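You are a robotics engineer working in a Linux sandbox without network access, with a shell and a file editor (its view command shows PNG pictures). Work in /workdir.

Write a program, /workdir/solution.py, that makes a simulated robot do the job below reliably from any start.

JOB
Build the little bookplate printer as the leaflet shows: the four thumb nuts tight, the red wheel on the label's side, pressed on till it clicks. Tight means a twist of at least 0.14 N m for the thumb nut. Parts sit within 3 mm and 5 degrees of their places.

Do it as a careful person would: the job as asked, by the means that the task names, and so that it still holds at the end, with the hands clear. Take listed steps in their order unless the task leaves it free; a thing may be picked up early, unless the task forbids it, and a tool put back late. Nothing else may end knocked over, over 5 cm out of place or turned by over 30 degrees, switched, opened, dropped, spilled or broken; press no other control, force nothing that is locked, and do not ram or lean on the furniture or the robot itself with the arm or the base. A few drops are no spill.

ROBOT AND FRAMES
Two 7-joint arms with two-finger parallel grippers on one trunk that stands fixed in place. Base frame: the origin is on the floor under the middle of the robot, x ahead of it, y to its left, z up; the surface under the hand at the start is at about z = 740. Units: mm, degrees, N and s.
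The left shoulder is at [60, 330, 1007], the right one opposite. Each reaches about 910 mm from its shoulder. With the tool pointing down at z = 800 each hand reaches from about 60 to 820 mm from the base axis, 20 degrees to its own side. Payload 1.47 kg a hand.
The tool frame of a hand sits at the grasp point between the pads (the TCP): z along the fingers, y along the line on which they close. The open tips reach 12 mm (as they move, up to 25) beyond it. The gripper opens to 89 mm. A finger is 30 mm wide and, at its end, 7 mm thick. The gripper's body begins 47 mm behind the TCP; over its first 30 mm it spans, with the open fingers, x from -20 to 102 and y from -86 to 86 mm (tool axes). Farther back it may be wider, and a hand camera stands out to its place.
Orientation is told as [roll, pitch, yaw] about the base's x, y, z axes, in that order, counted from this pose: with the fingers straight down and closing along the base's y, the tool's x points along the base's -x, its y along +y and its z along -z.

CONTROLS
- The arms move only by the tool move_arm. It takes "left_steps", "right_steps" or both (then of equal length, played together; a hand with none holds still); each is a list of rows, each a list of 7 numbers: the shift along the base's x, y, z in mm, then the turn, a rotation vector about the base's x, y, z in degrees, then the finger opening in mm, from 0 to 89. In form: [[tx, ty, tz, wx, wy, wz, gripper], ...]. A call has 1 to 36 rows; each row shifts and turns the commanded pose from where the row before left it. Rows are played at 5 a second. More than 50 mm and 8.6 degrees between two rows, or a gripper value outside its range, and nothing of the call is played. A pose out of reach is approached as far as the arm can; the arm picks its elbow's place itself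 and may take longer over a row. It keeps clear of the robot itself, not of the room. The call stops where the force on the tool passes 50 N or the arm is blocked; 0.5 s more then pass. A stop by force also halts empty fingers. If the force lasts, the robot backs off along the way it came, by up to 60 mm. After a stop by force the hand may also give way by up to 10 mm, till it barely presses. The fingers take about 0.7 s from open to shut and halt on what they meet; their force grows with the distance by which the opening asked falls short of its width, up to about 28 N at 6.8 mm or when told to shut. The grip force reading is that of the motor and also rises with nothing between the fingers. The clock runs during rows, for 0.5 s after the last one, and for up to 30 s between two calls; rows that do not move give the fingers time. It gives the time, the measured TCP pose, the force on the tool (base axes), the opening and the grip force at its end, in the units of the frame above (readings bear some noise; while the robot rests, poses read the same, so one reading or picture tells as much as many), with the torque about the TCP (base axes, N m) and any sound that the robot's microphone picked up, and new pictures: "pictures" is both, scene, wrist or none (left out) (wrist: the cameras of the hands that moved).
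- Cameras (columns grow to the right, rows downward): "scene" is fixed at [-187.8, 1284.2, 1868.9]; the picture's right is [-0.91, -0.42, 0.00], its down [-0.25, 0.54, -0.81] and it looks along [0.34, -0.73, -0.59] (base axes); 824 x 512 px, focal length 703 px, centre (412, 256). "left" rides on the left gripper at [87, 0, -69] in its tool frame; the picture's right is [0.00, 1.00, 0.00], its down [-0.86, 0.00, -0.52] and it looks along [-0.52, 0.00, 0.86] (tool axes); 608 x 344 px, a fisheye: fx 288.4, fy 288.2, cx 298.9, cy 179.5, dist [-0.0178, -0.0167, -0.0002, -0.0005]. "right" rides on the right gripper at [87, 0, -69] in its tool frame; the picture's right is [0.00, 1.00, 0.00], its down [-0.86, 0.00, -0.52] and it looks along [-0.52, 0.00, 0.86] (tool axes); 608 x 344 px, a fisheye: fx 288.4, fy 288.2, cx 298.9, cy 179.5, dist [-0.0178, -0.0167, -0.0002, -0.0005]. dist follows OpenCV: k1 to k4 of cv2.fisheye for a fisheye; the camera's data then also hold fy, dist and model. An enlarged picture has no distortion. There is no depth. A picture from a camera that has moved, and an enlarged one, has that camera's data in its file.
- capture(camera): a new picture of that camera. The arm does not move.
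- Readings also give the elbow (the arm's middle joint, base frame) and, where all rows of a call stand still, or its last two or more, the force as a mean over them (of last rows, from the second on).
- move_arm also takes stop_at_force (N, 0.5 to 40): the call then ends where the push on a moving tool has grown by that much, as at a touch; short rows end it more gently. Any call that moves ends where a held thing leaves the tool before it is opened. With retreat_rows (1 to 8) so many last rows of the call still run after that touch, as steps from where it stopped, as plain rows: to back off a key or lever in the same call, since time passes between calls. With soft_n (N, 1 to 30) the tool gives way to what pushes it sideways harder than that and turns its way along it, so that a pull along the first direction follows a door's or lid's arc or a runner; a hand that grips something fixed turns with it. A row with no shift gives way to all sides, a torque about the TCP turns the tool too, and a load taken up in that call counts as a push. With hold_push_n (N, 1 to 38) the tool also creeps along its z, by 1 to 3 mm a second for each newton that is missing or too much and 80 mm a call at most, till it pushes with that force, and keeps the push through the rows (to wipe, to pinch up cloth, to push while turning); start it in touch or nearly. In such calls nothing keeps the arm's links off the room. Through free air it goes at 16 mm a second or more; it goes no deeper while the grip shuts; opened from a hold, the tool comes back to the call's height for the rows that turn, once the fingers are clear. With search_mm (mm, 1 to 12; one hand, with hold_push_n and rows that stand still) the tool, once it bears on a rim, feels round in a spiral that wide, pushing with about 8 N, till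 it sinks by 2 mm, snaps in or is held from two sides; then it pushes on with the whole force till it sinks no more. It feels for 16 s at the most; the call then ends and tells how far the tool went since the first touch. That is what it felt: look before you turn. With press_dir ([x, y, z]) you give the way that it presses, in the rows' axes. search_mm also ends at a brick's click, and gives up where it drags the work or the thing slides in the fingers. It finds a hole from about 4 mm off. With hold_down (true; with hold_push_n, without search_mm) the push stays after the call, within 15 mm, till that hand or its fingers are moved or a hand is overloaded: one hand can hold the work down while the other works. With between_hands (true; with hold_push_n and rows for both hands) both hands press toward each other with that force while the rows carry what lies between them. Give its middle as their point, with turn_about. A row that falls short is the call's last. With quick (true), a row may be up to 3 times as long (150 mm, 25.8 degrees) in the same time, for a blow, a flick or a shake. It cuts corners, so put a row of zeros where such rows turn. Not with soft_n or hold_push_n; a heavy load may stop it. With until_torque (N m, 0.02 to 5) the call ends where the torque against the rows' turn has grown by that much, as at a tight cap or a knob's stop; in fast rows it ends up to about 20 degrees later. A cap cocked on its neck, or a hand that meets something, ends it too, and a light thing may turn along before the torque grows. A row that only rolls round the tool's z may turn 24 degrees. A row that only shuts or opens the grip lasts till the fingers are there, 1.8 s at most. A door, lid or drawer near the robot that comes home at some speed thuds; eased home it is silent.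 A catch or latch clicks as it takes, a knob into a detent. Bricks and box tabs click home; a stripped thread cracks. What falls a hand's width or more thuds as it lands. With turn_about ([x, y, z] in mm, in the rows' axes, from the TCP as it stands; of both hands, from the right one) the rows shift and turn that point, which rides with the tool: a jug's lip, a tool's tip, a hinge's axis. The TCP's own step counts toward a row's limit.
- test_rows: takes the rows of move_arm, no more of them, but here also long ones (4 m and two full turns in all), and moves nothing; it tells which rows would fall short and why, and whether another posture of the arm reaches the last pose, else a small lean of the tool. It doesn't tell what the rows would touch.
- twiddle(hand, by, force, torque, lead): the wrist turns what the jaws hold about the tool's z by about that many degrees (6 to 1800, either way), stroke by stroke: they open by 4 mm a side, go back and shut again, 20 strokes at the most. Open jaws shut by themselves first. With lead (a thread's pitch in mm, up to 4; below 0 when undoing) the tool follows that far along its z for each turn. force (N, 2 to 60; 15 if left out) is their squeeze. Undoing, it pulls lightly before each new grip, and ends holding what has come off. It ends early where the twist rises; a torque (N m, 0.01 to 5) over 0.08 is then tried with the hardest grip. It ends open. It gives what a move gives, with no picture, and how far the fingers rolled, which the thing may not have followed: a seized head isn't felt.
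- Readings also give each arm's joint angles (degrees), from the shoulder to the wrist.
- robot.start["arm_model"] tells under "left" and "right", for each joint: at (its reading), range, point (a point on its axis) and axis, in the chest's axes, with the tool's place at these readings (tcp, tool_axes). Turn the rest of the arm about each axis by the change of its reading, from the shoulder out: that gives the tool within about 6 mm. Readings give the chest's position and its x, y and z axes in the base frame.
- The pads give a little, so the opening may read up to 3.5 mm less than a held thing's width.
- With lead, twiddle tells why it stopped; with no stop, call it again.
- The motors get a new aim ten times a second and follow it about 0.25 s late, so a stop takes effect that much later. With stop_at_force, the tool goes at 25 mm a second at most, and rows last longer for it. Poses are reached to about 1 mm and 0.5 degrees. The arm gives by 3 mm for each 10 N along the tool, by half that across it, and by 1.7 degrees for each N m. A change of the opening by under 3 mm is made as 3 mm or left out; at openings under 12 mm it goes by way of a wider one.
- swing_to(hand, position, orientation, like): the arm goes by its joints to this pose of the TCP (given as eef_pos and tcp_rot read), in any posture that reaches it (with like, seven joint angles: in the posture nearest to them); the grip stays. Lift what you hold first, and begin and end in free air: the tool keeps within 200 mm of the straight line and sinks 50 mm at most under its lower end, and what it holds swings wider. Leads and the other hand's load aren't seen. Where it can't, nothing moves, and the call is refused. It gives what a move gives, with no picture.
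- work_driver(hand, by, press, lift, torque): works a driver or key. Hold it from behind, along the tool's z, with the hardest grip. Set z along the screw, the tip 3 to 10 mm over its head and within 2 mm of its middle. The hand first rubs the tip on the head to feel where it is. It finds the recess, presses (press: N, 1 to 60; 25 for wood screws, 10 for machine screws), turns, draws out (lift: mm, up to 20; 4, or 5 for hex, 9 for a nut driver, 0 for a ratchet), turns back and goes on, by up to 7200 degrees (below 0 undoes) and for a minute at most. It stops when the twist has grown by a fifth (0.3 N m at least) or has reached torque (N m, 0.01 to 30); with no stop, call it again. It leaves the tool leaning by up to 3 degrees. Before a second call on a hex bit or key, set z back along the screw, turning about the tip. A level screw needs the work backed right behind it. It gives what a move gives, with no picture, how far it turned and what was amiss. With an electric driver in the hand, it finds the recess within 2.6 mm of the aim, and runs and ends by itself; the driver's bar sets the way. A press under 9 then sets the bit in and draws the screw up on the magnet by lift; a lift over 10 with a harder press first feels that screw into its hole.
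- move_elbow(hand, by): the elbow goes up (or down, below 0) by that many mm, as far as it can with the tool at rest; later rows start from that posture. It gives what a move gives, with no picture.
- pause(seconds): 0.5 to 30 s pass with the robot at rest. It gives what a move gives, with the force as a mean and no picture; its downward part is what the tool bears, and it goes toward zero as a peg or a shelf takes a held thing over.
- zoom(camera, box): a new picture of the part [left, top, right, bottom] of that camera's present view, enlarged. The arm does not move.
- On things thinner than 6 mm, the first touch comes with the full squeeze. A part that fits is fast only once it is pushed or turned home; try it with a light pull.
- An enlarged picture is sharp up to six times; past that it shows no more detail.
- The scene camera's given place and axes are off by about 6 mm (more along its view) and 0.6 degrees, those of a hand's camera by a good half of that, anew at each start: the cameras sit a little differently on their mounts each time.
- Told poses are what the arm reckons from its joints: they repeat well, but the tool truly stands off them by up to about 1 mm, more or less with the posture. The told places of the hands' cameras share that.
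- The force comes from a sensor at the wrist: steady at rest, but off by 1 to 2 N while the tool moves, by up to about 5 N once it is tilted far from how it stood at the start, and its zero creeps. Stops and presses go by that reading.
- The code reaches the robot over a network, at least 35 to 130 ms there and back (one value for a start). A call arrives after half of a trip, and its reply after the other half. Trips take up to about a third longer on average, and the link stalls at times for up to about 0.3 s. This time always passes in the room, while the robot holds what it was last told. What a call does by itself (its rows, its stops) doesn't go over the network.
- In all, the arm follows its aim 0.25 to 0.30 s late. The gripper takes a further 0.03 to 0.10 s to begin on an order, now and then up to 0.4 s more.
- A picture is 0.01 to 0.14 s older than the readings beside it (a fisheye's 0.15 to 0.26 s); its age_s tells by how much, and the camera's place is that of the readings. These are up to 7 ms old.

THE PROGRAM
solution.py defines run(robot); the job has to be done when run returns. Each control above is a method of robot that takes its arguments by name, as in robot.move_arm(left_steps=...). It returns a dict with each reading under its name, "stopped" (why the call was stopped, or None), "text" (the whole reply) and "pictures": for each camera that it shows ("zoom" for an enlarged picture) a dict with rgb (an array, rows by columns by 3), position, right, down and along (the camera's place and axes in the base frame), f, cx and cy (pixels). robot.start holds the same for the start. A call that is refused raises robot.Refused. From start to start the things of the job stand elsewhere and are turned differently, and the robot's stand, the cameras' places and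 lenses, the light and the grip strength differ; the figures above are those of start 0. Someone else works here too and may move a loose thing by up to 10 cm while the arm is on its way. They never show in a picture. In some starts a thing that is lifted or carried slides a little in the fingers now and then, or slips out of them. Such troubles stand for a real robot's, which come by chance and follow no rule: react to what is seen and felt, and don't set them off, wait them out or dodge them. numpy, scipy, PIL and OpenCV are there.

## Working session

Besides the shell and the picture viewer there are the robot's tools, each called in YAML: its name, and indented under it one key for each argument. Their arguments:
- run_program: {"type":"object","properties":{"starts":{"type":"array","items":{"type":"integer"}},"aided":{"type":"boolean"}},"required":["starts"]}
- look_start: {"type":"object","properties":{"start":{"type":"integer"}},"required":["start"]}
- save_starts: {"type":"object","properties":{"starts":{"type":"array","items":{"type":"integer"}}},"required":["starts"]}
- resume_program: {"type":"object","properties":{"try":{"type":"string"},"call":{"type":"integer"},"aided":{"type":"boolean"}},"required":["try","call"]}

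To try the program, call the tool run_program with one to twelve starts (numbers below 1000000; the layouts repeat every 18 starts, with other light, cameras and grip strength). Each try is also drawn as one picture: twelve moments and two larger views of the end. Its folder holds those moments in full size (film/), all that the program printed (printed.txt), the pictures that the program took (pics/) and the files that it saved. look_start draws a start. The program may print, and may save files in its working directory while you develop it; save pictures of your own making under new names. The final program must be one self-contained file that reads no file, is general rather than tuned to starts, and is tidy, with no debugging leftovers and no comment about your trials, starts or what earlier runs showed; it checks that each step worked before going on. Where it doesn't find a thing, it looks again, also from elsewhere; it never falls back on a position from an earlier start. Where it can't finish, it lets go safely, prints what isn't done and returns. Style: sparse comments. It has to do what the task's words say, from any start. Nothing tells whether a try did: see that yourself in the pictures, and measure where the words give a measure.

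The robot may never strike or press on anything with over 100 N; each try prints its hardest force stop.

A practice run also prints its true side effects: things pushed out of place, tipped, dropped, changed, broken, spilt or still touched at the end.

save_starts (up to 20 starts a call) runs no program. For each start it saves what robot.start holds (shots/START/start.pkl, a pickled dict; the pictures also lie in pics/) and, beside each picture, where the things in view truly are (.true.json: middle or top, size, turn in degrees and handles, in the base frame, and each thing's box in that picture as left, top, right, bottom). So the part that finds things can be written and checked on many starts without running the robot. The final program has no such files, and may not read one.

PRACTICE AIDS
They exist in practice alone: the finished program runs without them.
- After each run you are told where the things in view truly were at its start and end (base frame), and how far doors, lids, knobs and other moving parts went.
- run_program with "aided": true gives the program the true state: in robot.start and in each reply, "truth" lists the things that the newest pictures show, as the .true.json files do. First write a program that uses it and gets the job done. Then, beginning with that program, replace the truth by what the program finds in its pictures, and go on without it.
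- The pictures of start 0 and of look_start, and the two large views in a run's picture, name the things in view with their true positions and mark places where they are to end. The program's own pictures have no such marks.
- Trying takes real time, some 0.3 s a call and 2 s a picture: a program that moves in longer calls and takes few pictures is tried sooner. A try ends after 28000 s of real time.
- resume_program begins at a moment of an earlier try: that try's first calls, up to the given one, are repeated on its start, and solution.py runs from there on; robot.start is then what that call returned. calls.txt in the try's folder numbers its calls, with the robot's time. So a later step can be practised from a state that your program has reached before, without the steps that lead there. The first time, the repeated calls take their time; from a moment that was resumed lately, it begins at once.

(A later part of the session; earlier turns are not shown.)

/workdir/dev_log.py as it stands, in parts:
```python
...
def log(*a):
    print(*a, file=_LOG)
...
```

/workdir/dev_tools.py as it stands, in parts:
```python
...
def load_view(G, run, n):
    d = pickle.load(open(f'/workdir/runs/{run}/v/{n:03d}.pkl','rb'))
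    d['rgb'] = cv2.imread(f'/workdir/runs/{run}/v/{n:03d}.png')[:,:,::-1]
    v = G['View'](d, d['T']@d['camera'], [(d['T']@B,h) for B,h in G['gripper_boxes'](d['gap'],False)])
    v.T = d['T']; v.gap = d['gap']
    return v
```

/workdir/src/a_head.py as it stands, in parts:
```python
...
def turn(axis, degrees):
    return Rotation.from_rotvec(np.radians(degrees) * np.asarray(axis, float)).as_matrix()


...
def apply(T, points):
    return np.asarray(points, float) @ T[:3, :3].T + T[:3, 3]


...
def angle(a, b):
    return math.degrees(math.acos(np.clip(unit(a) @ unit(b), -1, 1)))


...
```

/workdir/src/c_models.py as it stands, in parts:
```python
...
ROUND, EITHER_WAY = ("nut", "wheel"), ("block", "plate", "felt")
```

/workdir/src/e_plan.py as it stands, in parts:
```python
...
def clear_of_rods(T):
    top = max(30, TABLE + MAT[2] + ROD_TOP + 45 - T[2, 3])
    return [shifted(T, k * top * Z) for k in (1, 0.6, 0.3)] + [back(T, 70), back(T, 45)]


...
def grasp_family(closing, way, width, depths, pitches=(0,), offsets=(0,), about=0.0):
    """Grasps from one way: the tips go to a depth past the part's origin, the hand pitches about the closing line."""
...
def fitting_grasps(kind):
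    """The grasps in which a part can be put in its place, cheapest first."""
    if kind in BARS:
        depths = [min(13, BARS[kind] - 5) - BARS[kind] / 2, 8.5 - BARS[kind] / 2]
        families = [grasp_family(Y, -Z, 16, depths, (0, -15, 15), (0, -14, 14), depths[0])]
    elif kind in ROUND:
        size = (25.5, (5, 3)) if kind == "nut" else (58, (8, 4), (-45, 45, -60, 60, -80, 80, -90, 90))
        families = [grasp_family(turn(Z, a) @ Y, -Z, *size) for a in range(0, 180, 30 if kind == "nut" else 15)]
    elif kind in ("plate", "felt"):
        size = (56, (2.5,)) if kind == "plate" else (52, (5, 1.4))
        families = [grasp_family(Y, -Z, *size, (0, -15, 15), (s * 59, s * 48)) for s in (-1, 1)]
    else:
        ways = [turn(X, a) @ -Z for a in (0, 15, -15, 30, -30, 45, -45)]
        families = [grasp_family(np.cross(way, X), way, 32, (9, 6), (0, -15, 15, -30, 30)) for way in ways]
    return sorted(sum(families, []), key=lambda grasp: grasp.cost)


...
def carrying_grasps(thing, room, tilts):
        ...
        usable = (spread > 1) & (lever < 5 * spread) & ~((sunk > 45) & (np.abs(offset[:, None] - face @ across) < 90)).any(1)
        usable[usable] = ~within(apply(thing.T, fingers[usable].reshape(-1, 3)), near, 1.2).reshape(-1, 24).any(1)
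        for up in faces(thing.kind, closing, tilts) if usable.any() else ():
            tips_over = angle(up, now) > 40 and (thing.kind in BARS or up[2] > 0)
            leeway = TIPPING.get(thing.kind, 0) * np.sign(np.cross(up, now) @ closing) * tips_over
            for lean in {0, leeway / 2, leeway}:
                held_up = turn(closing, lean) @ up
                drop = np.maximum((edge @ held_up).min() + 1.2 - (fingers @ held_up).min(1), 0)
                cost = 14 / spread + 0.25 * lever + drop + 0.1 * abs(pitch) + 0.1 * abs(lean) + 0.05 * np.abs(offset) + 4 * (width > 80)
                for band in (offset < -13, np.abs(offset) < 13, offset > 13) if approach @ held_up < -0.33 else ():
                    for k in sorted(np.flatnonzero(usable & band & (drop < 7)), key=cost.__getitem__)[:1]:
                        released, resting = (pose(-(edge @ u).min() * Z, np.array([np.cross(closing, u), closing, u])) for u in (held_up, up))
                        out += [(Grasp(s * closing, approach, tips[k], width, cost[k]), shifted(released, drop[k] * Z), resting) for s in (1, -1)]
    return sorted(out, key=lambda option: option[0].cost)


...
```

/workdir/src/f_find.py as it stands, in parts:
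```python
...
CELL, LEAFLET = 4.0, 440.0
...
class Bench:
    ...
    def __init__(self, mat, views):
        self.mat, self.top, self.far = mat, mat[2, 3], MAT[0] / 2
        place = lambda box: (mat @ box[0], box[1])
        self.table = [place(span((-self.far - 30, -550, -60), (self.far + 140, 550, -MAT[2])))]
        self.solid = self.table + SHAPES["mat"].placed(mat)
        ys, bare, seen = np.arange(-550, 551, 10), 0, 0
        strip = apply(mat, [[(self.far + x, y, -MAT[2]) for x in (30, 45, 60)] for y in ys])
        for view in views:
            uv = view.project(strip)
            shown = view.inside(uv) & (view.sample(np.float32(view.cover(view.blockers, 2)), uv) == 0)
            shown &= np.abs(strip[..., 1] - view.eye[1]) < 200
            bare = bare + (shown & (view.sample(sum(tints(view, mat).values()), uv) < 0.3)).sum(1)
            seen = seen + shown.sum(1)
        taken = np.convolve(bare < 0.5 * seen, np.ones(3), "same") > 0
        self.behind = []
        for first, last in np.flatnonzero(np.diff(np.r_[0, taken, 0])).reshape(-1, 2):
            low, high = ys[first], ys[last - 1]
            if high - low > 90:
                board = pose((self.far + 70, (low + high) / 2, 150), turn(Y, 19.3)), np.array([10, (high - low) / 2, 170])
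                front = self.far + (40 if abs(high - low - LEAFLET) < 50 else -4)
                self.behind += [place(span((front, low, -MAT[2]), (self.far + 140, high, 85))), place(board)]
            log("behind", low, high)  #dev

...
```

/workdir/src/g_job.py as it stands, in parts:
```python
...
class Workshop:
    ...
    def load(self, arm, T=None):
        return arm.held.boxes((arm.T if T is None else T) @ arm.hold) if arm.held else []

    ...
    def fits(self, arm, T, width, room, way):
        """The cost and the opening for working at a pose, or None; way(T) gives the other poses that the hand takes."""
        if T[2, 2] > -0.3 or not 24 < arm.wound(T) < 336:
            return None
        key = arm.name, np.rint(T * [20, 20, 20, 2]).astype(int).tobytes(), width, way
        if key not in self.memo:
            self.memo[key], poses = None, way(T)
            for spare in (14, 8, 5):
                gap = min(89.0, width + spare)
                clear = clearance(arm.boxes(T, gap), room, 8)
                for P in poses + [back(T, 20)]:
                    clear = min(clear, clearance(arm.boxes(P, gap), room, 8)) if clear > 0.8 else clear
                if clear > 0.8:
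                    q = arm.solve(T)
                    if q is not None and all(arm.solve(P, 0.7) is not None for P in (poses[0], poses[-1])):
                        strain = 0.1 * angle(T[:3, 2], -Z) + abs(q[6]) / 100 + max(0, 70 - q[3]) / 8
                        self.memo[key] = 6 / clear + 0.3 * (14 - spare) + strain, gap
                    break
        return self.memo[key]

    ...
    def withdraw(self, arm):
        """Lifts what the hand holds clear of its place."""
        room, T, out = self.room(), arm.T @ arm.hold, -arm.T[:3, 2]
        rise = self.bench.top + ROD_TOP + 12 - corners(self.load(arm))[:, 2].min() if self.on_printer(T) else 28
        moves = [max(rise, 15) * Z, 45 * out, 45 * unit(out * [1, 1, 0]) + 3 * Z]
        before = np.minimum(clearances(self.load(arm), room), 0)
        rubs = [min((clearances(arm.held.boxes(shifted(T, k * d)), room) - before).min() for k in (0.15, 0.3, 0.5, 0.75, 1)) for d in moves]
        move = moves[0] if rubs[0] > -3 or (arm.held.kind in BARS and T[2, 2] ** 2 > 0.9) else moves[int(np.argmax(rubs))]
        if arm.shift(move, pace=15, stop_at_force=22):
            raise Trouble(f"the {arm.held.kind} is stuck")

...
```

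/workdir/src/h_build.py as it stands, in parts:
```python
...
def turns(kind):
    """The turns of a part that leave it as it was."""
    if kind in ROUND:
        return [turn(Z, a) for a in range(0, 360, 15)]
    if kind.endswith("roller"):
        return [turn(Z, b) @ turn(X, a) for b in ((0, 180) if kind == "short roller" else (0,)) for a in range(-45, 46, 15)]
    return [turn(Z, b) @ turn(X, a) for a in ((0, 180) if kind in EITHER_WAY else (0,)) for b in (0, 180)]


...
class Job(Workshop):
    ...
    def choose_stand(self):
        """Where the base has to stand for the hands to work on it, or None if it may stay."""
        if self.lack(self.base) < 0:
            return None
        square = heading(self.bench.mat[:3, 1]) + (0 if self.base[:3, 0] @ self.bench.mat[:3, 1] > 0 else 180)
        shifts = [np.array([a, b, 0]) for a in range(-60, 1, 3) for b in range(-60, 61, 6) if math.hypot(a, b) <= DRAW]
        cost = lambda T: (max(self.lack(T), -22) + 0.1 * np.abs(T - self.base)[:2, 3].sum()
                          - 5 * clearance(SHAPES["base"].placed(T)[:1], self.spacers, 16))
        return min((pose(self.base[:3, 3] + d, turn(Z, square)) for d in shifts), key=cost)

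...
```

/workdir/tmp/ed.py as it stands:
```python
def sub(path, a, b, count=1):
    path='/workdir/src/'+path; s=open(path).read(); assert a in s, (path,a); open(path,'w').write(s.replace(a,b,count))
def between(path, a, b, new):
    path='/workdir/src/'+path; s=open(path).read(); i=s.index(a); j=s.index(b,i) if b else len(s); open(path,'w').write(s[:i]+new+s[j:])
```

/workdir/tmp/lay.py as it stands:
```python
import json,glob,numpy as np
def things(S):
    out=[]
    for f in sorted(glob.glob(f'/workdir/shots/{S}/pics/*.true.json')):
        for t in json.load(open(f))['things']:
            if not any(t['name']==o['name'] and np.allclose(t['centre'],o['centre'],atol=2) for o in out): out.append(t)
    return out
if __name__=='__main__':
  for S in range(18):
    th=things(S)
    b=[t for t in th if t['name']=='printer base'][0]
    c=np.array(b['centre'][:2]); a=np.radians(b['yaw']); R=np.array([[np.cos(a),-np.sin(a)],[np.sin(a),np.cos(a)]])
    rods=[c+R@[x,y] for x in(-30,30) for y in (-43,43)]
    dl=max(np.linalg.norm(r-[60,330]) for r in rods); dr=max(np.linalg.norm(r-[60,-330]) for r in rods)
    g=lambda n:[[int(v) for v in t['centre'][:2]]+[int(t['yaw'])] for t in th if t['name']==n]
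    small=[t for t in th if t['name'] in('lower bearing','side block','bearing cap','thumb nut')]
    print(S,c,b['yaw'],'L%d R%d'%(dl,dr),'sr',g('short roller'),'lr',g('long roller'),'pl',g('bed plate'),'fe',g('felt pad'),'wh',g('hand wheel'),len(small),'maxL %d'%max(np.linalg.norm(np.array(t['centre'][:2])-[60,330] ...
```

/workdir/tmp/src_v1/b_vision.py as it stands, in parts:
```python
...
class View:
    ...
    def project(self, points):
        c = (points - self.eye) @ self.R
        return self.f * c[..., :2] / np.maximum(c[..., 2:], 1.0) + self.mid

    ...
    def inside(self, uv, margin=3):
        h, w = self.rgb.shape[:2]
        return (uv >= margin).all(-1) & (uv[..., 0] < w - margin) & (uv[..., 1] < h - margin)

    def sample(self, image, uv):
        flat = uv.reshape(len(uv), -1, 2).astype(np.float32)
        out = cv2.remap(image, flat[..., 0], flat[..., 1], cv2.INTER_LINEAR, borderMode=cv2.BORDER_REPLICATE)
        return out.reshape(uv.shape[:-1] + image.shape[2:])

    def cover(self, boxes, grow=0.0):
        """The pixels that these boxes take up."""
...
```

```bash
cd /workdir && python3 - <<'E'
import sys; sys.path[:0]=['/workdir','/workdir/tmp']
from col import *
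import pickle
ims=[]
for S in (36,38,43,48):
    d=pickle.load(open(f'tmp/found{S%18}.pkl','rb')); mat=d['bench']['mat']
    vs=[load_view(G,f'020_start{S}',n) for n in (1,7,8,9,10)]
    xs,zs=np.arange(125,175,1.),np.arange(-12,110,1.5)
    M=np.zeros((len(zs),len(xs)))
    for v in vs:
        g=cv2.GaussianBlur(v.rgb.astype(np.float32).mean(2),(0,0),.8); g=np.log(g+5)
        mag=np.hypot(cv2.Sobel(g,-1,1,0),cv2.Sobel(g,-1,0,1)); bl=np.float32(v.cover(v.blockers,3))
        P=apply(mat,np.array([[[(x,y,z) for y in range(260,460,8)] for x in xs] for z in zs])); uv=v.project(P)
        ok=v.inside(uv)&(v.sample(bl,uv)==0); s=np.minimum(v.sample(mag,uv),.6)*ok
        M+=s.sum(2)/np.maximum(ok.sum(2),8)
    k=np.dstack(np.unravel_index(np.argsort(-M.ravel())[:6],M.shape))[0]
    print(S,[(xs[j],zs[i],round(M[i,j],2)) for i,j in k])
    ims.append(cv2.resize(np.uint8(255*M[::-1]/M.max()),None,fx=6,fy=9,interpolation=cv2.INTER_NEAREST))
cv2.imwrite('tmp/a.png',np.hstack(ims))
E
```

```text
36 [(np.float64(153.0), np.float64(64.5), np.float64(2.38)), (np.float64(152.0), np.float64(66.0), np.float64(2.38)), (np.float64(154.0), np.float64(63.0), np.float64(2.37)), (np.float64(151.0), np.float64(67.5), np.float64(2.37)), (np.float64(155.0), np.float64(61.5), np.float64(2.36)), (np.float64(152.0), np.float64(64.5), np.float64(2.3))]
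38 [(np.float64(153.0), np.float64(63.0), np.float64(2.37)), (np.float64(154.0), np.float64(61.5), np.float64(2.37)), (np.float64(155.0), np.float64(60.0), np.float64(2.37)), (np.float64(156.0), np.float64(58.5), np.float64(2.36)), (np.float64(155.0), np.float64(61.5), np.float64(2.36)), (np.float64(152.0), np.float64(64.5), np.float64(2.35))]
43 [(np.float64(155.0), np.float64(61.5), np.float64(2.32)), (np.float64(155.0), np.float64(60.0), np.float64(2.3)), (np.float64(156.0), np.float64(60.0), np.float64(2.3)), (np.float64(156.0), np.float64(58.5), np.float64(2.3)), (np.float64(157.0), np.float64(57.0), np.float64(2.28)), (np.float64(154.0), np.float64(63.0), np.float64(2.25))]
48 [(np.float64(155.0), np.float64(61.5), np.float64(2.38)), (np.float64(156.0), np.float64(60.0), np.float64(2.38)), (np.float64(157.0), np.float64(58.5), np.float64(2.38)), (np.float64(154.0), np.float64(63.0), np.float64(2.35)), (np.float64(158.0), np.float64(57.0), np.float64(2.34)), (np.float64(156.0), np.float64(61.5), np.float64(2.31))]
```

View /workdir/tmp/a.png

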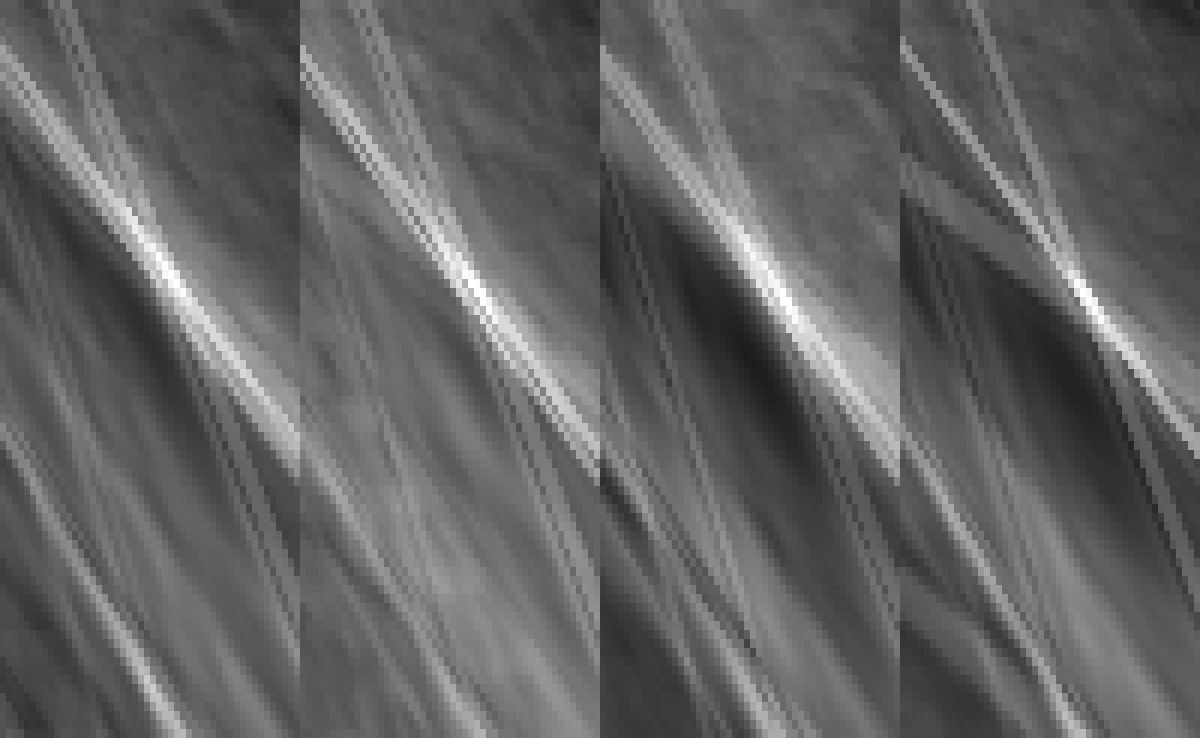

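```bash
cd /workdir && python3 - <<'E'
import sys; sys.path.insert(0,'tmp')
from ed import *
sub('f_find.py','''(40 if abs(high - low - LEAFLET) < 50 else -4)''','''(40 if abs(high - low - LEAFLET) < 50 else 7)''')
sub('f_find.py','''(self.far + 140, high, 85)''','''(self.far + 140, high, 67)''')
sub('h_build.py','self.spacers, 16))','self.spacers, 21))')
sub('e_plan.py','''                cost = 14 / spread + 0.25 * lever + drop + 0.1 * abs(pitch) + 0.1 * abs(lean) + 0.05 * np.abs(offset) + 4 * (width > 80)
''','''                strain = 0.003 * (pitch ** 2 + angle(approach, -held_up) ** 2) + 0.1 * abs(lean) + 4 * (width > 80)
                cost = strain + 14 / spread + 0.25 * lever + drop + 0.05 * np.abs(offset)
''')
sub('e_plan.py','for a in (0, 15, -15, 30, -30, 45, -45)]','for a in range(-40, 41, 10)]')
sub('e_plan.py','(9, 6), (0, -15, 15, -30, 30))','(9, 6), (0, -10, 10, -25, 25))')
sub('h_build.py','for a in range(-45, 46, 15)]','for a in range(-40, 41, 10)]')
sub('g_job.py','if rubs[0] > -3 or','if rubs[0] > -1 or')
import pickle,glob,numpy as np
for f in glob.glob('tmp/found*.pkl'):
    d=pickle.load(open(f,'rb')); b=d['bench']['behind']
    for i in range(0,len(b),2):
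        B,h=b[i]
        if h[0]>60 and h[2]>45:
            B=B.copy(); B[0,3]+=5.5; B[2,3]-=9; b[i]=(B,h-[5.5,0,9])
    pickle.dump(d,open(f,'wb'))
E
./mk.sh dev && bash tmp/all_mock.sh | cut -c1-190
```

```text
1724 solution.py
== layout 0
    aside cap [398.3 391.5 748. ] [-0. -1. -0.] -> [510.8 239.6 759.6] [ 0.  -0.5  0.9] [0. 0. 1.] 29.5 16.1 left 84.0 pitch 30 32
    aside nut [331.3 295.  753. ] [-0.7  0.   0.7] -> [510.9 199.6 759.6] [-0.3  0.   1. ] [0. 0. 1.] 16.9 8.3 right 25.5 pitch 20 7
  sim 969 s, compute 15 s []
== layout 2
    aside block [708.4 278.1 772. ] [ 0. -0.  1.] -> [570.6 139.  772. ] [0. 0. 1.] [0. 0. 1.] 23.5 11.5 left 84.0 pitch 30 30
    aside nut [430.4  87.7 752.7] [-0.7  0.   0.7] -> [490.6 139.  759.6] [-0.3  0.   1. ] [0. 0. 1.] 18.7 9.8 left 25.5 pitch 30 1
  FAILED at wheel0 no wheel could be taken up
   base [593.8 -57.8 749. ] 90.02563372754592 mat [580.5 -61.  749. ]
    [ 626.5 -445.4  769.5] left take {'ik-T None': 108, 'hit(3)': 22, 'wound': 24, 'hit(0)': 38, 'tilt': 192}
        put {'tilt': 853, 'wound': 84, 'hit(3)': 307, 'ik-T None': 60, 'ik-T [7]': 16}
    [ 626.5 -445.4  769.5] right take {'wound': 24, 'ok': 76, 'ik-T None': 22, 'hit(3)': 22, 'ik-p0 [7]': 4, 'hit(0)': 38, 'ik-T [7]': 4, 'ik-p0 None': 2, 'tilt': 192}
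        put {'tilt': 853, 'hit(3)': 287, 'wound': 133, 'hit(5)': 5, 'ik-T None': 34, 'ik-p-1 None': 4, 'ik-p0 None': 4}
  sim 1001 s, compute 97 s []
== layout 4
  !! start: unreachable left [ 451.5  324.7 1049.9] yaw 0 tilt 0 in begin
    aside nut [274.8 482.6 752.5] [-0.7  0.   0.7] -> [434.9 453.3 760.6] [-0.5 -0.3  0.8] [0. 0. 1.] 24.5 11.8 left 25.5 pitch 22 13
    aside nut [534.6 411.3 757.5] [ 0. -0.  1.] -> [474.9 453.3 757.5] [0. 0. 1.] [0. 0. 1.] 19.1 8.0 left 25.5 pitch 20 20
  sim 934 s, compute 20 s []
== layout 6
    aside block [653. 221. 772.] [0. 0. 1.] -> [520.8 277.6 772. ] [0. 0. 1.] [0. 0. 1.] 18.8 10.5 left 84.0 pitch 20 20
  !! block1: hand hit -0.4 left [490.  277.6 812.7] in travel
  sim 951 s, compute 18 s []
== layout 8
    aside nut [330.1 367.  754.5] [-0.7  0.   0.7] -> [489.  227.7 760.6] [-0.5  0.3  0.8] [0. 0. 1.] 18.3 9.0 right 25.5 pitch 21 5
    aside nut [323.3 307.8 752.8] [-1.  0. -0.] -> [529.  307.7 760.6] [-0.6  0.   0.8] [0. 0. 1.] 25.0 13.6 right 25.5 pitch 20 34
  sim 954 s, compute 19 s []
== layout 10
    aside nut [378.5 360.2 753.1] [-0.8  0.   0.7] -> [517.5 429.4 760.6] [-0.6  0.   0.8] [0. 0. 1.] 20.2 11.1 left 25.5 pitch 10 23
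  sim 926 s, compute 23 s []
== layout 12
    aside block [570.9 134.2 772. ] [ 0. -0.  1.] -> [539.6 237.8 772. ] [0. 0. 1.] [0. 0. 1.] 3.1 1.5 left 16.0 pitch 0 0
    aside bearing [739.9 282.1 760. ] [-0. -0.  1.] -> [599.4 377.8 760. ] [0. 0. 1.] [0. 0. 1.] 20.3 8.7 left 84.0 pitch 20 20
    aside bearing [724.8 401.8 760. ] [0. 0. 1.] -> [599.4 377.8 760. ] [0. 0. 1.] [0. 0. 1.] 15.8 6.5 left 16.0 pitch 20 20
  sim 1007 s, compute 26 s []
== layout 14
    aside nut [379.4 196.8 753.9] [-0.7  0.   0.7] -> [520.2 239.9 759.6] [-0.3  0.   1. ] [0. 0. 1.] 18.6 8.5 right 25.5 pitch 20 10
  sim 947 s, compute 16 s []
== layout 16
    aside cap [683. 365. 757.] [0. 0. 1.] -> [490.9 229.6 757. ] [0. 0. 1.] [0. 0. 1.] 19.4 10.8 left 84.0 pitch 10 10
  sim 924 s, compute 21 s []
== layout 1
    aside nut [593. 210. 757.] [0. 0. 1.] -> [510.9 199.6 757.5] [0. 0. 1.] [0. 0. 1.] 22.2 8.2 right 25.5 pitch 20 20
  sim 951 s, compute 14 s []
== layout 3
    aside cap [546. 255. 757.] [0. 0. 1.] -> [500.8 309.6 757. ] [0. 0. 1.] [0. 0. 1.] 25.8 12.5 left 84.0 pitch 30 30
    aside nut [303. 399. 757.] [0. 0. 1.] -> [480.8 369.6 757.5] [0. 0. 1.] [0. 0. 1.] 17.7 8.2 left 25.5 pitch 20 20
  sim 929 s, compute 16 s []
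== layout 5
    aside nut [426. 267. 748.] [0. 0. 1.] -> [510.9 219.6 757.5] [0. 0. 1.] [0. 0. 1.] 11.4 5.3 left 25.5 pitch 0 0
  sim 924 s, compute 15 s []
== layout 7
    aside cap [375.4 253.1 748. ] [-0. -1. -0.] -> [579.6 183.8 759.6] [ 0.  -0.5  0.9] [0. 0. 1.] 29.6 16.1 right 84.0 pitch 30 32
  sim 975 s, compute 15 s []
== layout 9
    aside cap [357.5  87.6 757. ] [-0.  0.  1.] -> [ 499.6 -330.4  757. ] [0. 0. 1.] [0. 0. 1.] 7.3 2.5 right 16.0 pitch 10 10
    aside bearing [339.9 410.6 760. ] [ 0. -0.  1.] -> [402.  369.9 760. ] [0. 0. 1.] [0. 0. 1.] 14.3 2.3 left 16.0 pitch 10 10
    aside wheel [ 526.9 -431.   769.5] [-0.  0.  1.] -> [ 519.4 -390.5  778. ] [-0.5  0.9  0. ] [-0.5  0.9  0. ] 35.9 17.5 right 58 pitch 50 40
  sim 1037 s, compute 47 s [('wheel0', 30.4)]
== layout 11
    aside cap [372.5 232.8 748. ] [-0.  0.  1.] -> [519.6 190.3 757. ] [0. 0. 1.] [0. 0. 1.] 8.4 2.0 left 16.0 pitch 0 0
    aside nut [375.9 115.3 752.8] [-1.  0. -0.] -> [499.6 190.3 760.6] [-0.6  0.   0.8] [0. 0. 1.] 24.7 13.2 right 25.5 pitch 30 24
  sim 950 s, compute 20 s []
== layout 13
    aside bearing [384.7 442.9 761.4] [-0.1 -0.3  1. ] -> [540.6 273.9 760. ] [0. 0. 1.] [0. 0. 1.] 14.9 7.0 left 84.0 pitch 9 15
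    aside nut [428.  530.  752.4] [-0.3  0.   0.9] -> [500.2 473.9 757.5] [0. 0. 1.] [0. 0. 1.] 15.9 6.8 left 25.5 pitch 20 0
    aside nut [402.2 347.7 757.4] [-0.2  0.   1. ] -> [520.4 373.9 757.5] [0. 0. 1.] [0. 0. 1.] 12.5 5.6 left 25.5 pitch 0 10
  sim 969 s, compute 20 s []
== layout 15
    aside bearing [735. 125. 760.] [0. 0. 1.] -> [540.9 139.6 760. ] [0. 0. 1.] [0. 0. 1.] 11.6 1.6 left 16.0 pitch 0 0
  !! block0: unreachable left [687.6 -63.3 934.3] yaw 90 tilt 15 in travel
    aside nut [695. 344. 757.] [0. 0. 1.] -> [540.9 159.6 757.5] [0. 0. 1.] [0. 0. 1.] 10.3 5.2 left 25.5 pitch 0 0
  sim 1016 s, compute 36 s [('nut2', 9.2)]
== layout 17
    aside nut [428.7 428.2 749.1] [-0.3  0.   1. ] -> [510.9 448.7 757.5] [0. 0. 1.] [0. 0. 1.] 13.5 6.6 left 25.5 pitch 0 18
  sim 934 s, compute 19 s []
```

```bash
cd /workdir && python3 - <<'E'
import sys; sys.path.insert(0,'tmp')
from ed import *
between('e_plan.py','    elif kind in ROUND:\n        size','    elif kind in ("plate"','''    elif kind == "nut":
        families = [grasp_family(turn(Z, a) @ Y, -Z, 25.5, (5, 3)) for a in range(0, 180, 30)]
    elif kind == "wheel":
        families = [grasp_family(turn(Z, a) @ Y, -Z, 58, depths, pitches, about=about) for a in range(0, 180, 15)
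                    for depths, pitches, about in (((8, 4), (-45, 45, -60, 60, -90, 90), 0), ((0,), (-110, 110, -120, 120), -7))]
''')
sub('e_plan.py','ROD_TOP + 45 - T[2, 3])','ROD_TOP + 70 - T[2, 3])')
sub('g_job.py','+ abs(q[6]) / 100 +','+ abs(q[6]) / 100 + max(0, abs(q[6]) - 130) / 6 +')
E
./mk.sh dev; (OMP_NUM_THREADS=1 python3 tmp/mock.py 2 12 -v > tmp/o1.txt & OMP_NUM_THREADS=1 python3 tmp/mock.py 9 15 -v > tmp/o2.txt; wait); cat tmp/o1.txt tmp/o2.txt | grep -E "layout|wheel|!!|FAIL|sim|draw|aside" | cut -c1-200
```

```text
1726 solution.py
== layout 2
    draw [ 6.  31.7  1.6 -2.7]
    draw [ -2.2   2.3  -3.3 -14.6]
    draw [0.6 9.6 0.4 3.7]
    draw [ 0.4 -0.1  0.4 -0.2]
    aside block [708.4 278.1 772. ] [ 0. -0.  1.] -> [570.6 139.  772. ] [0. 0. 1.] [0. 0. 1.] 23.5 11.5 left 84.0 pitch 30 30
    aside nut [430.4  87.7 752.7] [-0.7  0.   0.7] -> [490.6 139.  759.6] [-0.3  0.   1. ] [0. 0. 1.] 18.7 9.8 left 25.5 pitch 30 1
    ===== wheel
    plan wheel None
    aside wheel [ 626.5 -445.4  769.5] [-0.  0.  1.] -> [ 630.2 -441.1  778. ] [-0.9  0.5  0. ] [-0.9  0.5  0. ] 38.2 17.5 right 58 pitch 40 50
    plan wheel ('18.2', array([ 630.2, -441.1,  778. ]), 'right', array([-13.2,   0. ,   2.2]), array([0.9, 0. , 0.3]), (72, 72), 177)
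  sim 1045 s, compute 50 s [('wheel0', 31.8)]
== layout 12
    aside block [570.9 134.2 772. ] [ 0. -0.  1.] -> [539.6 237.8 772. ] [0. 0. 1.] [0. 0. 1.] 3.1 1.5 left 16.0 pitch 0 0
    draw [-11.9 -42.3 -11.9 -41.8]
    draw [ -3.5 -10.5  -4.6 -27.8]
    draw [ 1.7  0.5  1.7 -0.1]
    aside bearing [739.9 282.1 760. ] [-0. -0.  1.] -> [599.4 377.8 760. ] [0. 0. 1.] [0. 0. 1.] 20.3 8.7 left 84.0 pitch 20 20
    aside bearing [724.8 401.8 760. ] [0. 0. 1.] -> [599.4 377.8 760. ] [0. 0. 1.] [0. 0. 1.] 15.8 6.5 left 16.0 pitch 20 20
    ===== wheel
    plan wheel ('16.2', array([ 712.8, -264.1,  769.5]), 'right', array([-9.2,  0. ,  9.2]), array([ 0.7,  0. , -0.7]), (72, 72), 0)
  sim 1007 s, compute 23 s []
== layout 9
    aside cap [357.5  87.6 757. ] [-0.  0.  1.] -> [ 499.6 -330.4  757. ] [0. 0. 1.] [0. 0. 1.] 7.3 2.5 right 16.0 pitch 10 10
    draw [-1.  43.7 -1.  46.3]
    draw [ 4.  31.4  3.1 16.1]
    draw [-2.2  2.  -2.2  4.4]
    draw [0.  0.3 0.  0.2]
    aside bearing [339.9 410.6 760. ] [ 0. -0.  1.] -> [402.  369.9 760. ] [0. 0. 1.] [0. 0. 1.] 14.3 2.3 left 16.0 pitch 10 10
    ===== wheel
    plan wheel None
    aside wheel [ 526.9 -431.   769.5] [-0.  0.  1.] -> [ 519.4 -390.5  778. ] [0. 1. 0.] [0. 1. 0.] 37.7 17.5 right 58 pitch 40 50
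    plan wheel ('16.0', array([ 519.4, -390.5,  778. ]), 'right', array([-13.,   0.,   0.]), array([ 1.,  0., -0.]), (72, 72), 0)
  sim 1032 s, compute 46 s [('wheel0', 28.8)]
== layout 15
    draw [ 12. -42.  12. -42.]
    draw [ -3.6 -13.3  -4.8 -31.1]
    draw [ 2.2 -1.6  2.2 -1.6]
    aside bearing [735. 125. 760.] [0. 0. 1.] -> [540.9 139.6 760. ] [0. 0. 1.] [0. 0. 1.] 11.6 1.6 left 16.0 pitch 0 0
    aside nut [695. 344. 757.] [0. 0. 1.] -> [540.9 159.6 757.5] [0. 0. 1.] [0. 0. 1.] 10.3 5.2 left 25.5 pitch 0 0
    ===== wheel
    plan wheel ('16.1', array([ 663. , -399. ,  769.5]), 'right', array([-8.9,  2.4,  9.2]), array([ 0.7, -0.2, -0.7]), (72, 72), 0)
  sim 1016 s, compute 32 s [('nut2', 6.6)]
```

run_program:
  starts: [1,6,16,15,9,0]

```text
start 1: the program ran to its end; ended at 1282 s after 366 calls; force stops 0; side effects: none; picture: runs/021_start1/film.png
truly, at the start (base frame, mm): printer base middle [535.0, -60.0, 805.0], turned -90.0 degrees; lower bearing middle [585.0, 125.0, 760.0], turned -90.0 degrees; lower bearing middle [375.0, 49.0, 760.0], turned 177.0 degrees; side block middle [575.0, 285.0, 772.0], turned -170.0 degrees; side block middle [460.0, 91.0, 772.0], turned 0.0 degrees; bearing cap middle [371.0, 360.0, 757.0], turned 113.0 degrees; bearing cap middle [466.0, 204.0, 757.0], turned -50.0 degrees; short roller middle [550.0, -300.0, 767.0], turned -90.0 degrees; long roller middle [537.0, -225.0, 767.0], turned -90.0 degrees; bed plate middle [395.0, -320.0, 761.0], turned -90.0 degrees; felt pad middle [388.0, -60.0, 759.0], turned -90.0 degrees; thumb nut middle [593.0, 210.0, 755.0], turned 132.0 degrees; thumb nut middle [494.0, 341.0, 755.0], turned -135.0 degrees; thumb nut middle [428.0, 326.0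, 755.0], turned 41.0 degrees; thumb nut middle [532.0, 202.0, 755.0], turned 116.0 degrees; hand wheel middle [565.0, -457.0, 763.0], turned 32.0 degrees
truly, at the end (base frame, mm): printer base middle [535.0, -60.0, 805.0], turned -90.0 degrees; lower bearing middle [492.0, -60.0, 774.0], turned -91.0 degrees; lower bearing middle [578.0, -61.0, 774.0], turned 90.0 degrees; side block middle [492.0, -59.0, 808.0], turned 89.0 degrees; side block middle [579.0, -60.0, 808.0], turned -90.0 degrees; bearing cap middle [492.0, -59.0, 839.0], turned 89.0 degrees; bearing cap middle [579.0, -60.0, 839.0], turned -90.0 degrees; short roller middle [537.0, -60.0, 784.0], turned -90.0 degrees; long roller middle [525.0, -60.0, 830.0], turned -91.0 degrees; bed plate middle [535.0, -59.0, 805.0], turned -90.0 degrees; felt pad middle [535.0, -60.0, 811.0], turned -90.0 degrees; thumb nut middle [492.0, -30.0, 854.0], turned 94.0 degrees; thumb nut middle [578.0, -30.0, 854.0], turned -165.0 degrees; thumb nut middle [492.0, -90.0, 854.0], turned -36.0 degrees; thumb nut middle [578.0, -90.0, 854.0], turned 82.0 degrees; hand wheel middle [460.0, -58.0, 830.0], turned -91.0 degrees
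Trouble: the cap slipped out of the fingers
Trouble: the fingers missed the nut
The printer is built.

start 6: the program ran to its end; ended at 1382 s after 404 calls; force stops 0; side effects: none; picture: runs/021_start6/film.png
truly, at the start (base frame, mm): printer base middle [546.0, -89.0, 805.0], turned -90.0 degrees; lower bearing middle [634.0, 123.0, 760.0], turned -90.0 degrees; lower bearing middle [500.0, 281.0, 760.0], turned -113.0 degrees; side block middle [515.0, 362.0, 772.0], turned -163.0 degrees; side block middle [653.0, 221.0, 772.0], turned 93.0 degrees; bearing cap middle [627.0, 312.0, 757.0], turned -155.0 degrees; bearing cap middle [410.0, 81.0, 757.0], turned 36.0 degrees; short roller middle [600.0, -302.0, 767.0], turned -90.0 degrees; long roller middle [587.0, -227.0, 767.0], turned -90.0 degrees; bed plate middle [445.0, -323.0, 761.0], turned -90.0 degrees; felt pad middle [437.0, -63.0, 759.0], turned -90.0 degrees; thumb nut middle [422.0, 344.0, 755.0], turned -131.0 degrees; thumb nut middle [502.0, 193.0, 755.0], turned 5.0 degrees; thumb nut middle [515.0, 95.0, 755.0], turned -140.0 degrees; thumb nut middle [577.0, 49.0, 755.0], turned 53.0 degrees; hand wheel middle [591.0, -466.0, 763.0], turned 118.0 degrees
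truly, at the end (base frame, mm): printer base middle [547.0, -89.0, 805.0], turned -91.0 degrees; lower bearing middle [590.0, -89.0, 774.0], turned -90.0 degrees; lower bearing middle [504.0, -89.0, 774.0], turned -90.0 degrees; side block middle [503.0, -88.0, 808.0], turned -91.0 degrees; side block middle [590.0, -89.0, 808.0], turned 89.0 degrees; bearing cap middle [503.0, -88.0, 839.0], turned 89.0 degrees; bearing cap middle [590.0, -89.0, 839.0], turned 89.0 degrees; short roller middle [548.0, -89.0, 784.0], turned -90.0 degrees; long roller middle [537.0, -88.0, 830.0], turned -91.0 degrees; bed plate middle [546.0, -89.0, 805.0], turned 89.0 degrees; felt pad middle [547.0, -89.0, 811.0], turned -91.0 degrees; thumb nut middle [590.0, -60.0, 854.0], turned -161.0 degrees; thumb nut middle [504.0, -59.0, 854.0], turned -24.0 degrees; thumb nut middle [503.0, -119.0, 854.0], turned -156.0 degrees; thumb nut middle [589.0, -120.0, 854.0], turned 7.0 degrees; hand wheel middle [471.0, -88.0, 830.0], turned -91.0 degrees
Trouble: the bearing is not where it was
Trouble: the block slipped out of the fingers
The printer is built.

start 16: the program ran to its end; ended at 1145 s after 527 calls; force stops 0; side effects: none; picture: runs/021_start16/film.png
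truly, at the start (base frame, mm): printer base middle [635.0, 90.0, 805.0], turned -90.0 degrees; lower bearing middle [554.0, 399.0, 760.0], turned 116.0 degrees; lower bearing middle [510.0, 228.0, 760.0], turned 93.0 degrees; side block middle [681.0, 493.0, 772.0], turned -100.0 degrees; side block middle [620.0, 275.0, 772.0], turned -90.0 degrees; bearing cap middle [683.0, 365.0, 757.0], turned -83.0 degrees; bearing cap middle [564.0, 247.0, 757.0], turned 54.0 degrees; short roller middle [650.0, -150.0, 767.0], turned -90.0 degrees; long roller middle [637.0, -75.0, 767.0], turned -90.0 degrees; bed plate middle [495.0, -170.0, 761.0], turned -90.0 degrees; felt pad middle [488.0, 90.0, 759.0], turned -90.0 degrees; thumb nut middle [578.0, 314.0, 755.0], turned 90.0 degrees; thumb nut middle [504.0, 519.0, 755.0], turned -68.0 degrees; thumb nut middle [528.0, 323.0, 755.0], turned 96.0 degrees; thumb nut middle [592.0, 475.0, 755.0], turned -168.0 degrees; hand wheel middle [600.0, -269.0, 763.0], turned 57.0 degrees
truly, at the end (base frame, mm): printer base middle [635.0, 90.0, 805.0], turned -90.0 degrees; lower bearing middle [678.0, 90.0, 774.0], turned 90.0 degrees; lower bearing middle [592.0, 90.0, 774.0], turned 89.0 degrees; side block middle [592.0, 90.0, 808.0], turned -90.0 degrees; side block middle [678.0, 89.0, 808.0], turned -90.0 degrees; bearing cap middle [683.0, 365.0, 757.0], turned -84.0 degrees; bearing cap middle [564.0, 247.0, 757.0], turned 54.0 degrees; short roller middle [636.0, 90.0, 785.0], turned -90.0 degrees; long roller middle [640.0, -75.0, 766.0], turned -90.0 degrees; bed plate middle [635.0, 89.0, 805.0], turned -90.0 degrees; felt pad middle [636.0, 90.0, 811.0], turned -90.0 degrees; thumb nut middle [578.0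, 314.0, 755.0], turned 90.0 degrees; thumb nut middle [504.0, 519.0, 755.0], turned -68.0 degrees; thumb nut middle [528.0, 323.0, 755.0], turned 96.0 degrees; thumb nut middle [592.0, 475.0, 755.0], turned -168.0 degrees; hand wheel middle [600.0, -269.0, 763.0], turned 57.0 degrees
Trouble: the bearing slipped out of the fingers
Trouble: the block slipped out of the fingers
Trouble: the block slipped out of the fingers
Trouble: the felt is not in its place
Trouble: the felt is not where it was
Trouble: the fingers met something
Trouble: -4.0 is not a number from 0 to 89
Trouble: the felt is not where it was
Trouble: no felt could be taken up
Trouble: -4.0 is not a number from 0 to 89
Trouble: no felt could be taken up
Stopped: gave up on the felt - not done: felt, long roller, cap, nut, wheel

start 15: the program ran to its end; ended at 694 s after 350 calls; force stops 0; side effects: none; picture: runs/021_start15/film.png
truly, at the start (base frame, mm): printer base middle [685.0, -60.0, 805.0], turned -90.0 degrees; lower bearing middle [735.0, 125.0, 760.0], turned -90.0 degrees; lower bearing middle [621.0, 178.0, 760.0], turned -63.0 degrees; side block middle [712.0, 234.0, 772.0], turned -137.0 degrees; side block middle [670.0, 125.0, 772.0], turned -90.0 degrees; bearing cap middle [529.0, 258.0, 757.0], turned 86.0 degrees; bearing cap middle [628.0, 345.0, 757.0], turned -104.0 degrees; short roller middle [700.0, -300.0, 767.0], turned -90.0 degrees; long roller middle [687.0, -225.0, 767.0], turned -90.0 degrees; bed plate middle [545.0, -320.0, 761.0], turned -90.0 degrees; felt pad middle [538.0, -60.0, 759.0], turned -90.0 degrees; thumb nut middle [695.0, 344.0, 755.0], turned -19.0 degrees; thumb nut middle [525.0, 352.0, 755.0], turned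 -111.0 degrees; thumb nut middle [622.0, 104.0, 755.0], turned -3.0 degrees; thumb nut middle [577.0, 336.0, 755.0], turned 53.0 degrees; hand wheel middle [663.0, -399.0, 763.0], turned -44.0 degrees
truly, at the end (base frame, mm): printer base middle [643.0, -76.0, 805.0], turned -109.0 degrees; lower bearing middle [734.0, 125.0, 760.0], turned -90.0 degrees; lower bearing middle [620.0, 178.0, 760.0], turned -63.0 degrees; side block middle [711.0, 234.0, 772.0], turned -137.0 degrees; side block middle [669.0, 125.0, 772.0], turned -90.0 degrees; bearing cap middle [528.0, 258.0, 757.0], turned 86.0 degrees; bearing cap middle [627.0, 345.0, 757.0], turned -104.0 degrees; short roller middle [699.0, -300.0, 767.0], turned -90.0 degrees; long roller middle [687.0, -225.0, 767.0], turned -90.0 degrees; bed plate middle [544.0, -320.0, 761.0], turned -90.0 degrees; felt pad middle [537.0, -60.0, 759.0], turned -90.0 degrees; thumb nut middle [694.0, 344.0, 755.0], turned -19.0 degrees; thumb nut middle [524.0, 352.0, 755.0], turned -111.0 degrees; thumb nut middle [621.0, 104.0, 755.0], turned -3.0 degrees; thumb nut middle [576.0, 336.0, 755.0], turned 53.0 degrees; hand wheel middle [662.0, -399.0, 763.0], turned -45.0 degrees
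Trouble: the base is not where it was
Trouble: the base is not where it was
Trouble: the base is not where it was
Trouble: the base is not where it was
Trouble: the base is not where it was
Trouble: the base is not where it was
Trouble: the base is not where it was
Trouble: the base is not where it was
Stopped: gave up on the base - not done: bearing, short roller, block, plate, felt, long roller, cap, nut, wheel

start 9: the program ran to its end; ended at 1359 s after 409 calls; force stops 0; side effects: none; picture: runs/021_start9/film.png
truly, at the start (base frame, mm): printer base middle [490.0, -35.0, 805.0], turned 89.0 degrees; lower bearing middle [442.0, 334.0, 760.0], turned 100.0 degrees; lower bearing middle [339.0, 410.0, 760.0], turned -34.0 degrees; side block middle [517.0, 387.0, 772.0], turned 73.0 degrees; side block middle [470.0, 175.0, 772.0], turned -90.0 degrees; bearing cap middle [357.0, 88.0, 757.0], turned 180.0 degrees; bearing cap middle [405.0, 175.0, 757.0], turned -90.0 degrees; short roller middle [500.0, -250.0, 767.0], turned -90.0 degrees; long roller middle [487.0, -175.0, 767.0], turned -90.0 degrees; bed plate middle [345.0, -270.0, 761.0], turned -90.0 degrees; felt pad middle [338.0, -10.0, 759.0], turned -90.0 degrees; thumb nut middle [414.0, 257.0, 755.0], turned 99.0 degrees; thumb nut middle [370.0, 270.0, 755.0], turned -21.0 degrees; thumb nut middle [355.0, 135.0, 755.0], turned -146.0 degrees; thumb nut middle [518.0, 175.0, 755.0], turned 23.0 degrees; hand wheel middle [527.0, -431.0, 763.0], turned 133.0 degrees
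truly, at the end (base frame, mm): printer base middle [463.0, -31.0, 805.0], turned 88.0 degrees; lower bearing middle [420.0, -31.0, 774.0], turned 88.0 degrees; lower bearing middle [506.0, -32.0, 774.0], turned -93.0 degrees; side block middle [505.0, -33.0, 808.0], turned -92.0 degrees; side block middle [419.0, -30.0, 808.0], turned -92.0 degrees; bearing cap middle [419.0, -31.0, 839.0], turned -92.0 degrees; bearing cap middle [505.0, -33.0, 839.0], turned -92.0 degrees; short roller middle [463.0, -32.0, 784.0], turned -91.0 degrees; long roller middle [473.0, -33.0, 830.0], turned 88.0 degrees; bed plate middle [462.0, -33.0, 805.0], turned -92.0 degrees; felt pad middle [463.0, -30.0, 811.0], turned -92.0 degrees; thumb nut middle [507.0, -3.0, 854.0], turned 68.0 degrees; thumb nut middle [421.0, 0.0, 854.0], turned -37.0 degrees; thumb nut middle [419.0, -60.0, 854.0], turned -160.0 degrees; thumb nut middle [505.0, -63.0, 854.0], turned -8.0 degrees; hand wheel middle [538.0, -35.0, 830.0], turned -92.0 degrees
The printer is built.

start 0: the program ran to its end; ended at 426 s after 235 calls; force stops 0; side effects: none; picture: runs/021_start0/film.png
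truly, at the start (base frame, mm): printer base middle [535.0, -60.0, 805.0], turned -90.0 degrees; lower bearing middle [535.0, 78.0, 760.0], turned -171.0 degrees; lower bearing middle [446.0, 288.0, 760.0], turned -40.0 degrees; side block middle [585.0, 245.0, 772.0], turned -90.0 degrees; side block middle [383.0, 89.0, 772.0], turned 55.0 degrees; bearing cap middle [398.0, 392.0, 748.0], turned -1.0 degrees; bearing cap middle [504.0, 150.0, 757.0], turned -45.0 degrees; short roller middle [550.0, -300.0, 767.0], turned -90.0 degrees; long roller middle [537.0, -225.0, 767.0], turned -90.0 degrees; bed plate middle [395.0, -320.0, 761.0], turned -90.0 degrees; felt pad middle [388.0, -60.0, 759.0], turned -90.0 degrees; thumb nut middle [441.0, 48.0, 755.0], turned -90.0 degrees; thumb nut middle [353.0, 168.0, 755.0], turned -169.0 degrees; thumb nut middle [332.0, 295.0, 750.0], turned -38.0 degrees; thumb nut middle [575.0, 338.0, 755.0], turned 65.0 degrees; hand wheel middle [600.0, -422.0, 763.0], turned 67.0 degrees
truly, at the end (base frame, mm): printer base middle [535.0, -60.0, 805.0], turned -90.0 degrees; lower bearing middle [492.0, -60.0, 774.0], turned 90.0 degrees; lower bearing middle [577.0, -60.0, 774.0], turned -90.0 degrees; side block middle [492.0, -60.0, 808.0], turned -90.0 degrees; side block middle [578.0, -60.0, 808.0], turned 90.0 degrees; bearing cap middle [491.0, 159.0, 757.0], turned -90.0 degrees; bearing cap middle [578.0, -59.0, 839.0], turned -90.0 degrees; short roller middle [536.0, -60.0, 785.0], turned -90.0 degrees; long roller middle [524.0, -59.0, 830.0], turned -90.0 degrees; bed plate middle [535.0, -60.0, 805.0], turned -90.0 degrees; felt pad middle [534.0, -60.0, 811.0], turned -90.0 degrees; thumb nut middle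 [441.0, 48.0, 755.0], turned -90.0 degrees; thumb nut middle [353.0, 168.0, 755.0], turned -169.0 degrees; thumb nut middle [332.0, 295.0, 750.0], turned -37.0 degrees; thumb nut middle [575.0, 338.0, 755.0], turned 65.0 degrees; hand wheel middle [600.0, -422.0, 763.0], turned 67.0 degrees
Trouble: the arm did not get there
Trouble: the arm did not get there
Trouble: the arm did not get there
Trouble: the arm did not get there
Trouble: the arm did not get there
Trouble: the arm did not get there
Trouble: the arm did not get there
Trouble: the arm did not get there
Stopped: gave up on the cap - not done: cap, nut, wheel
```

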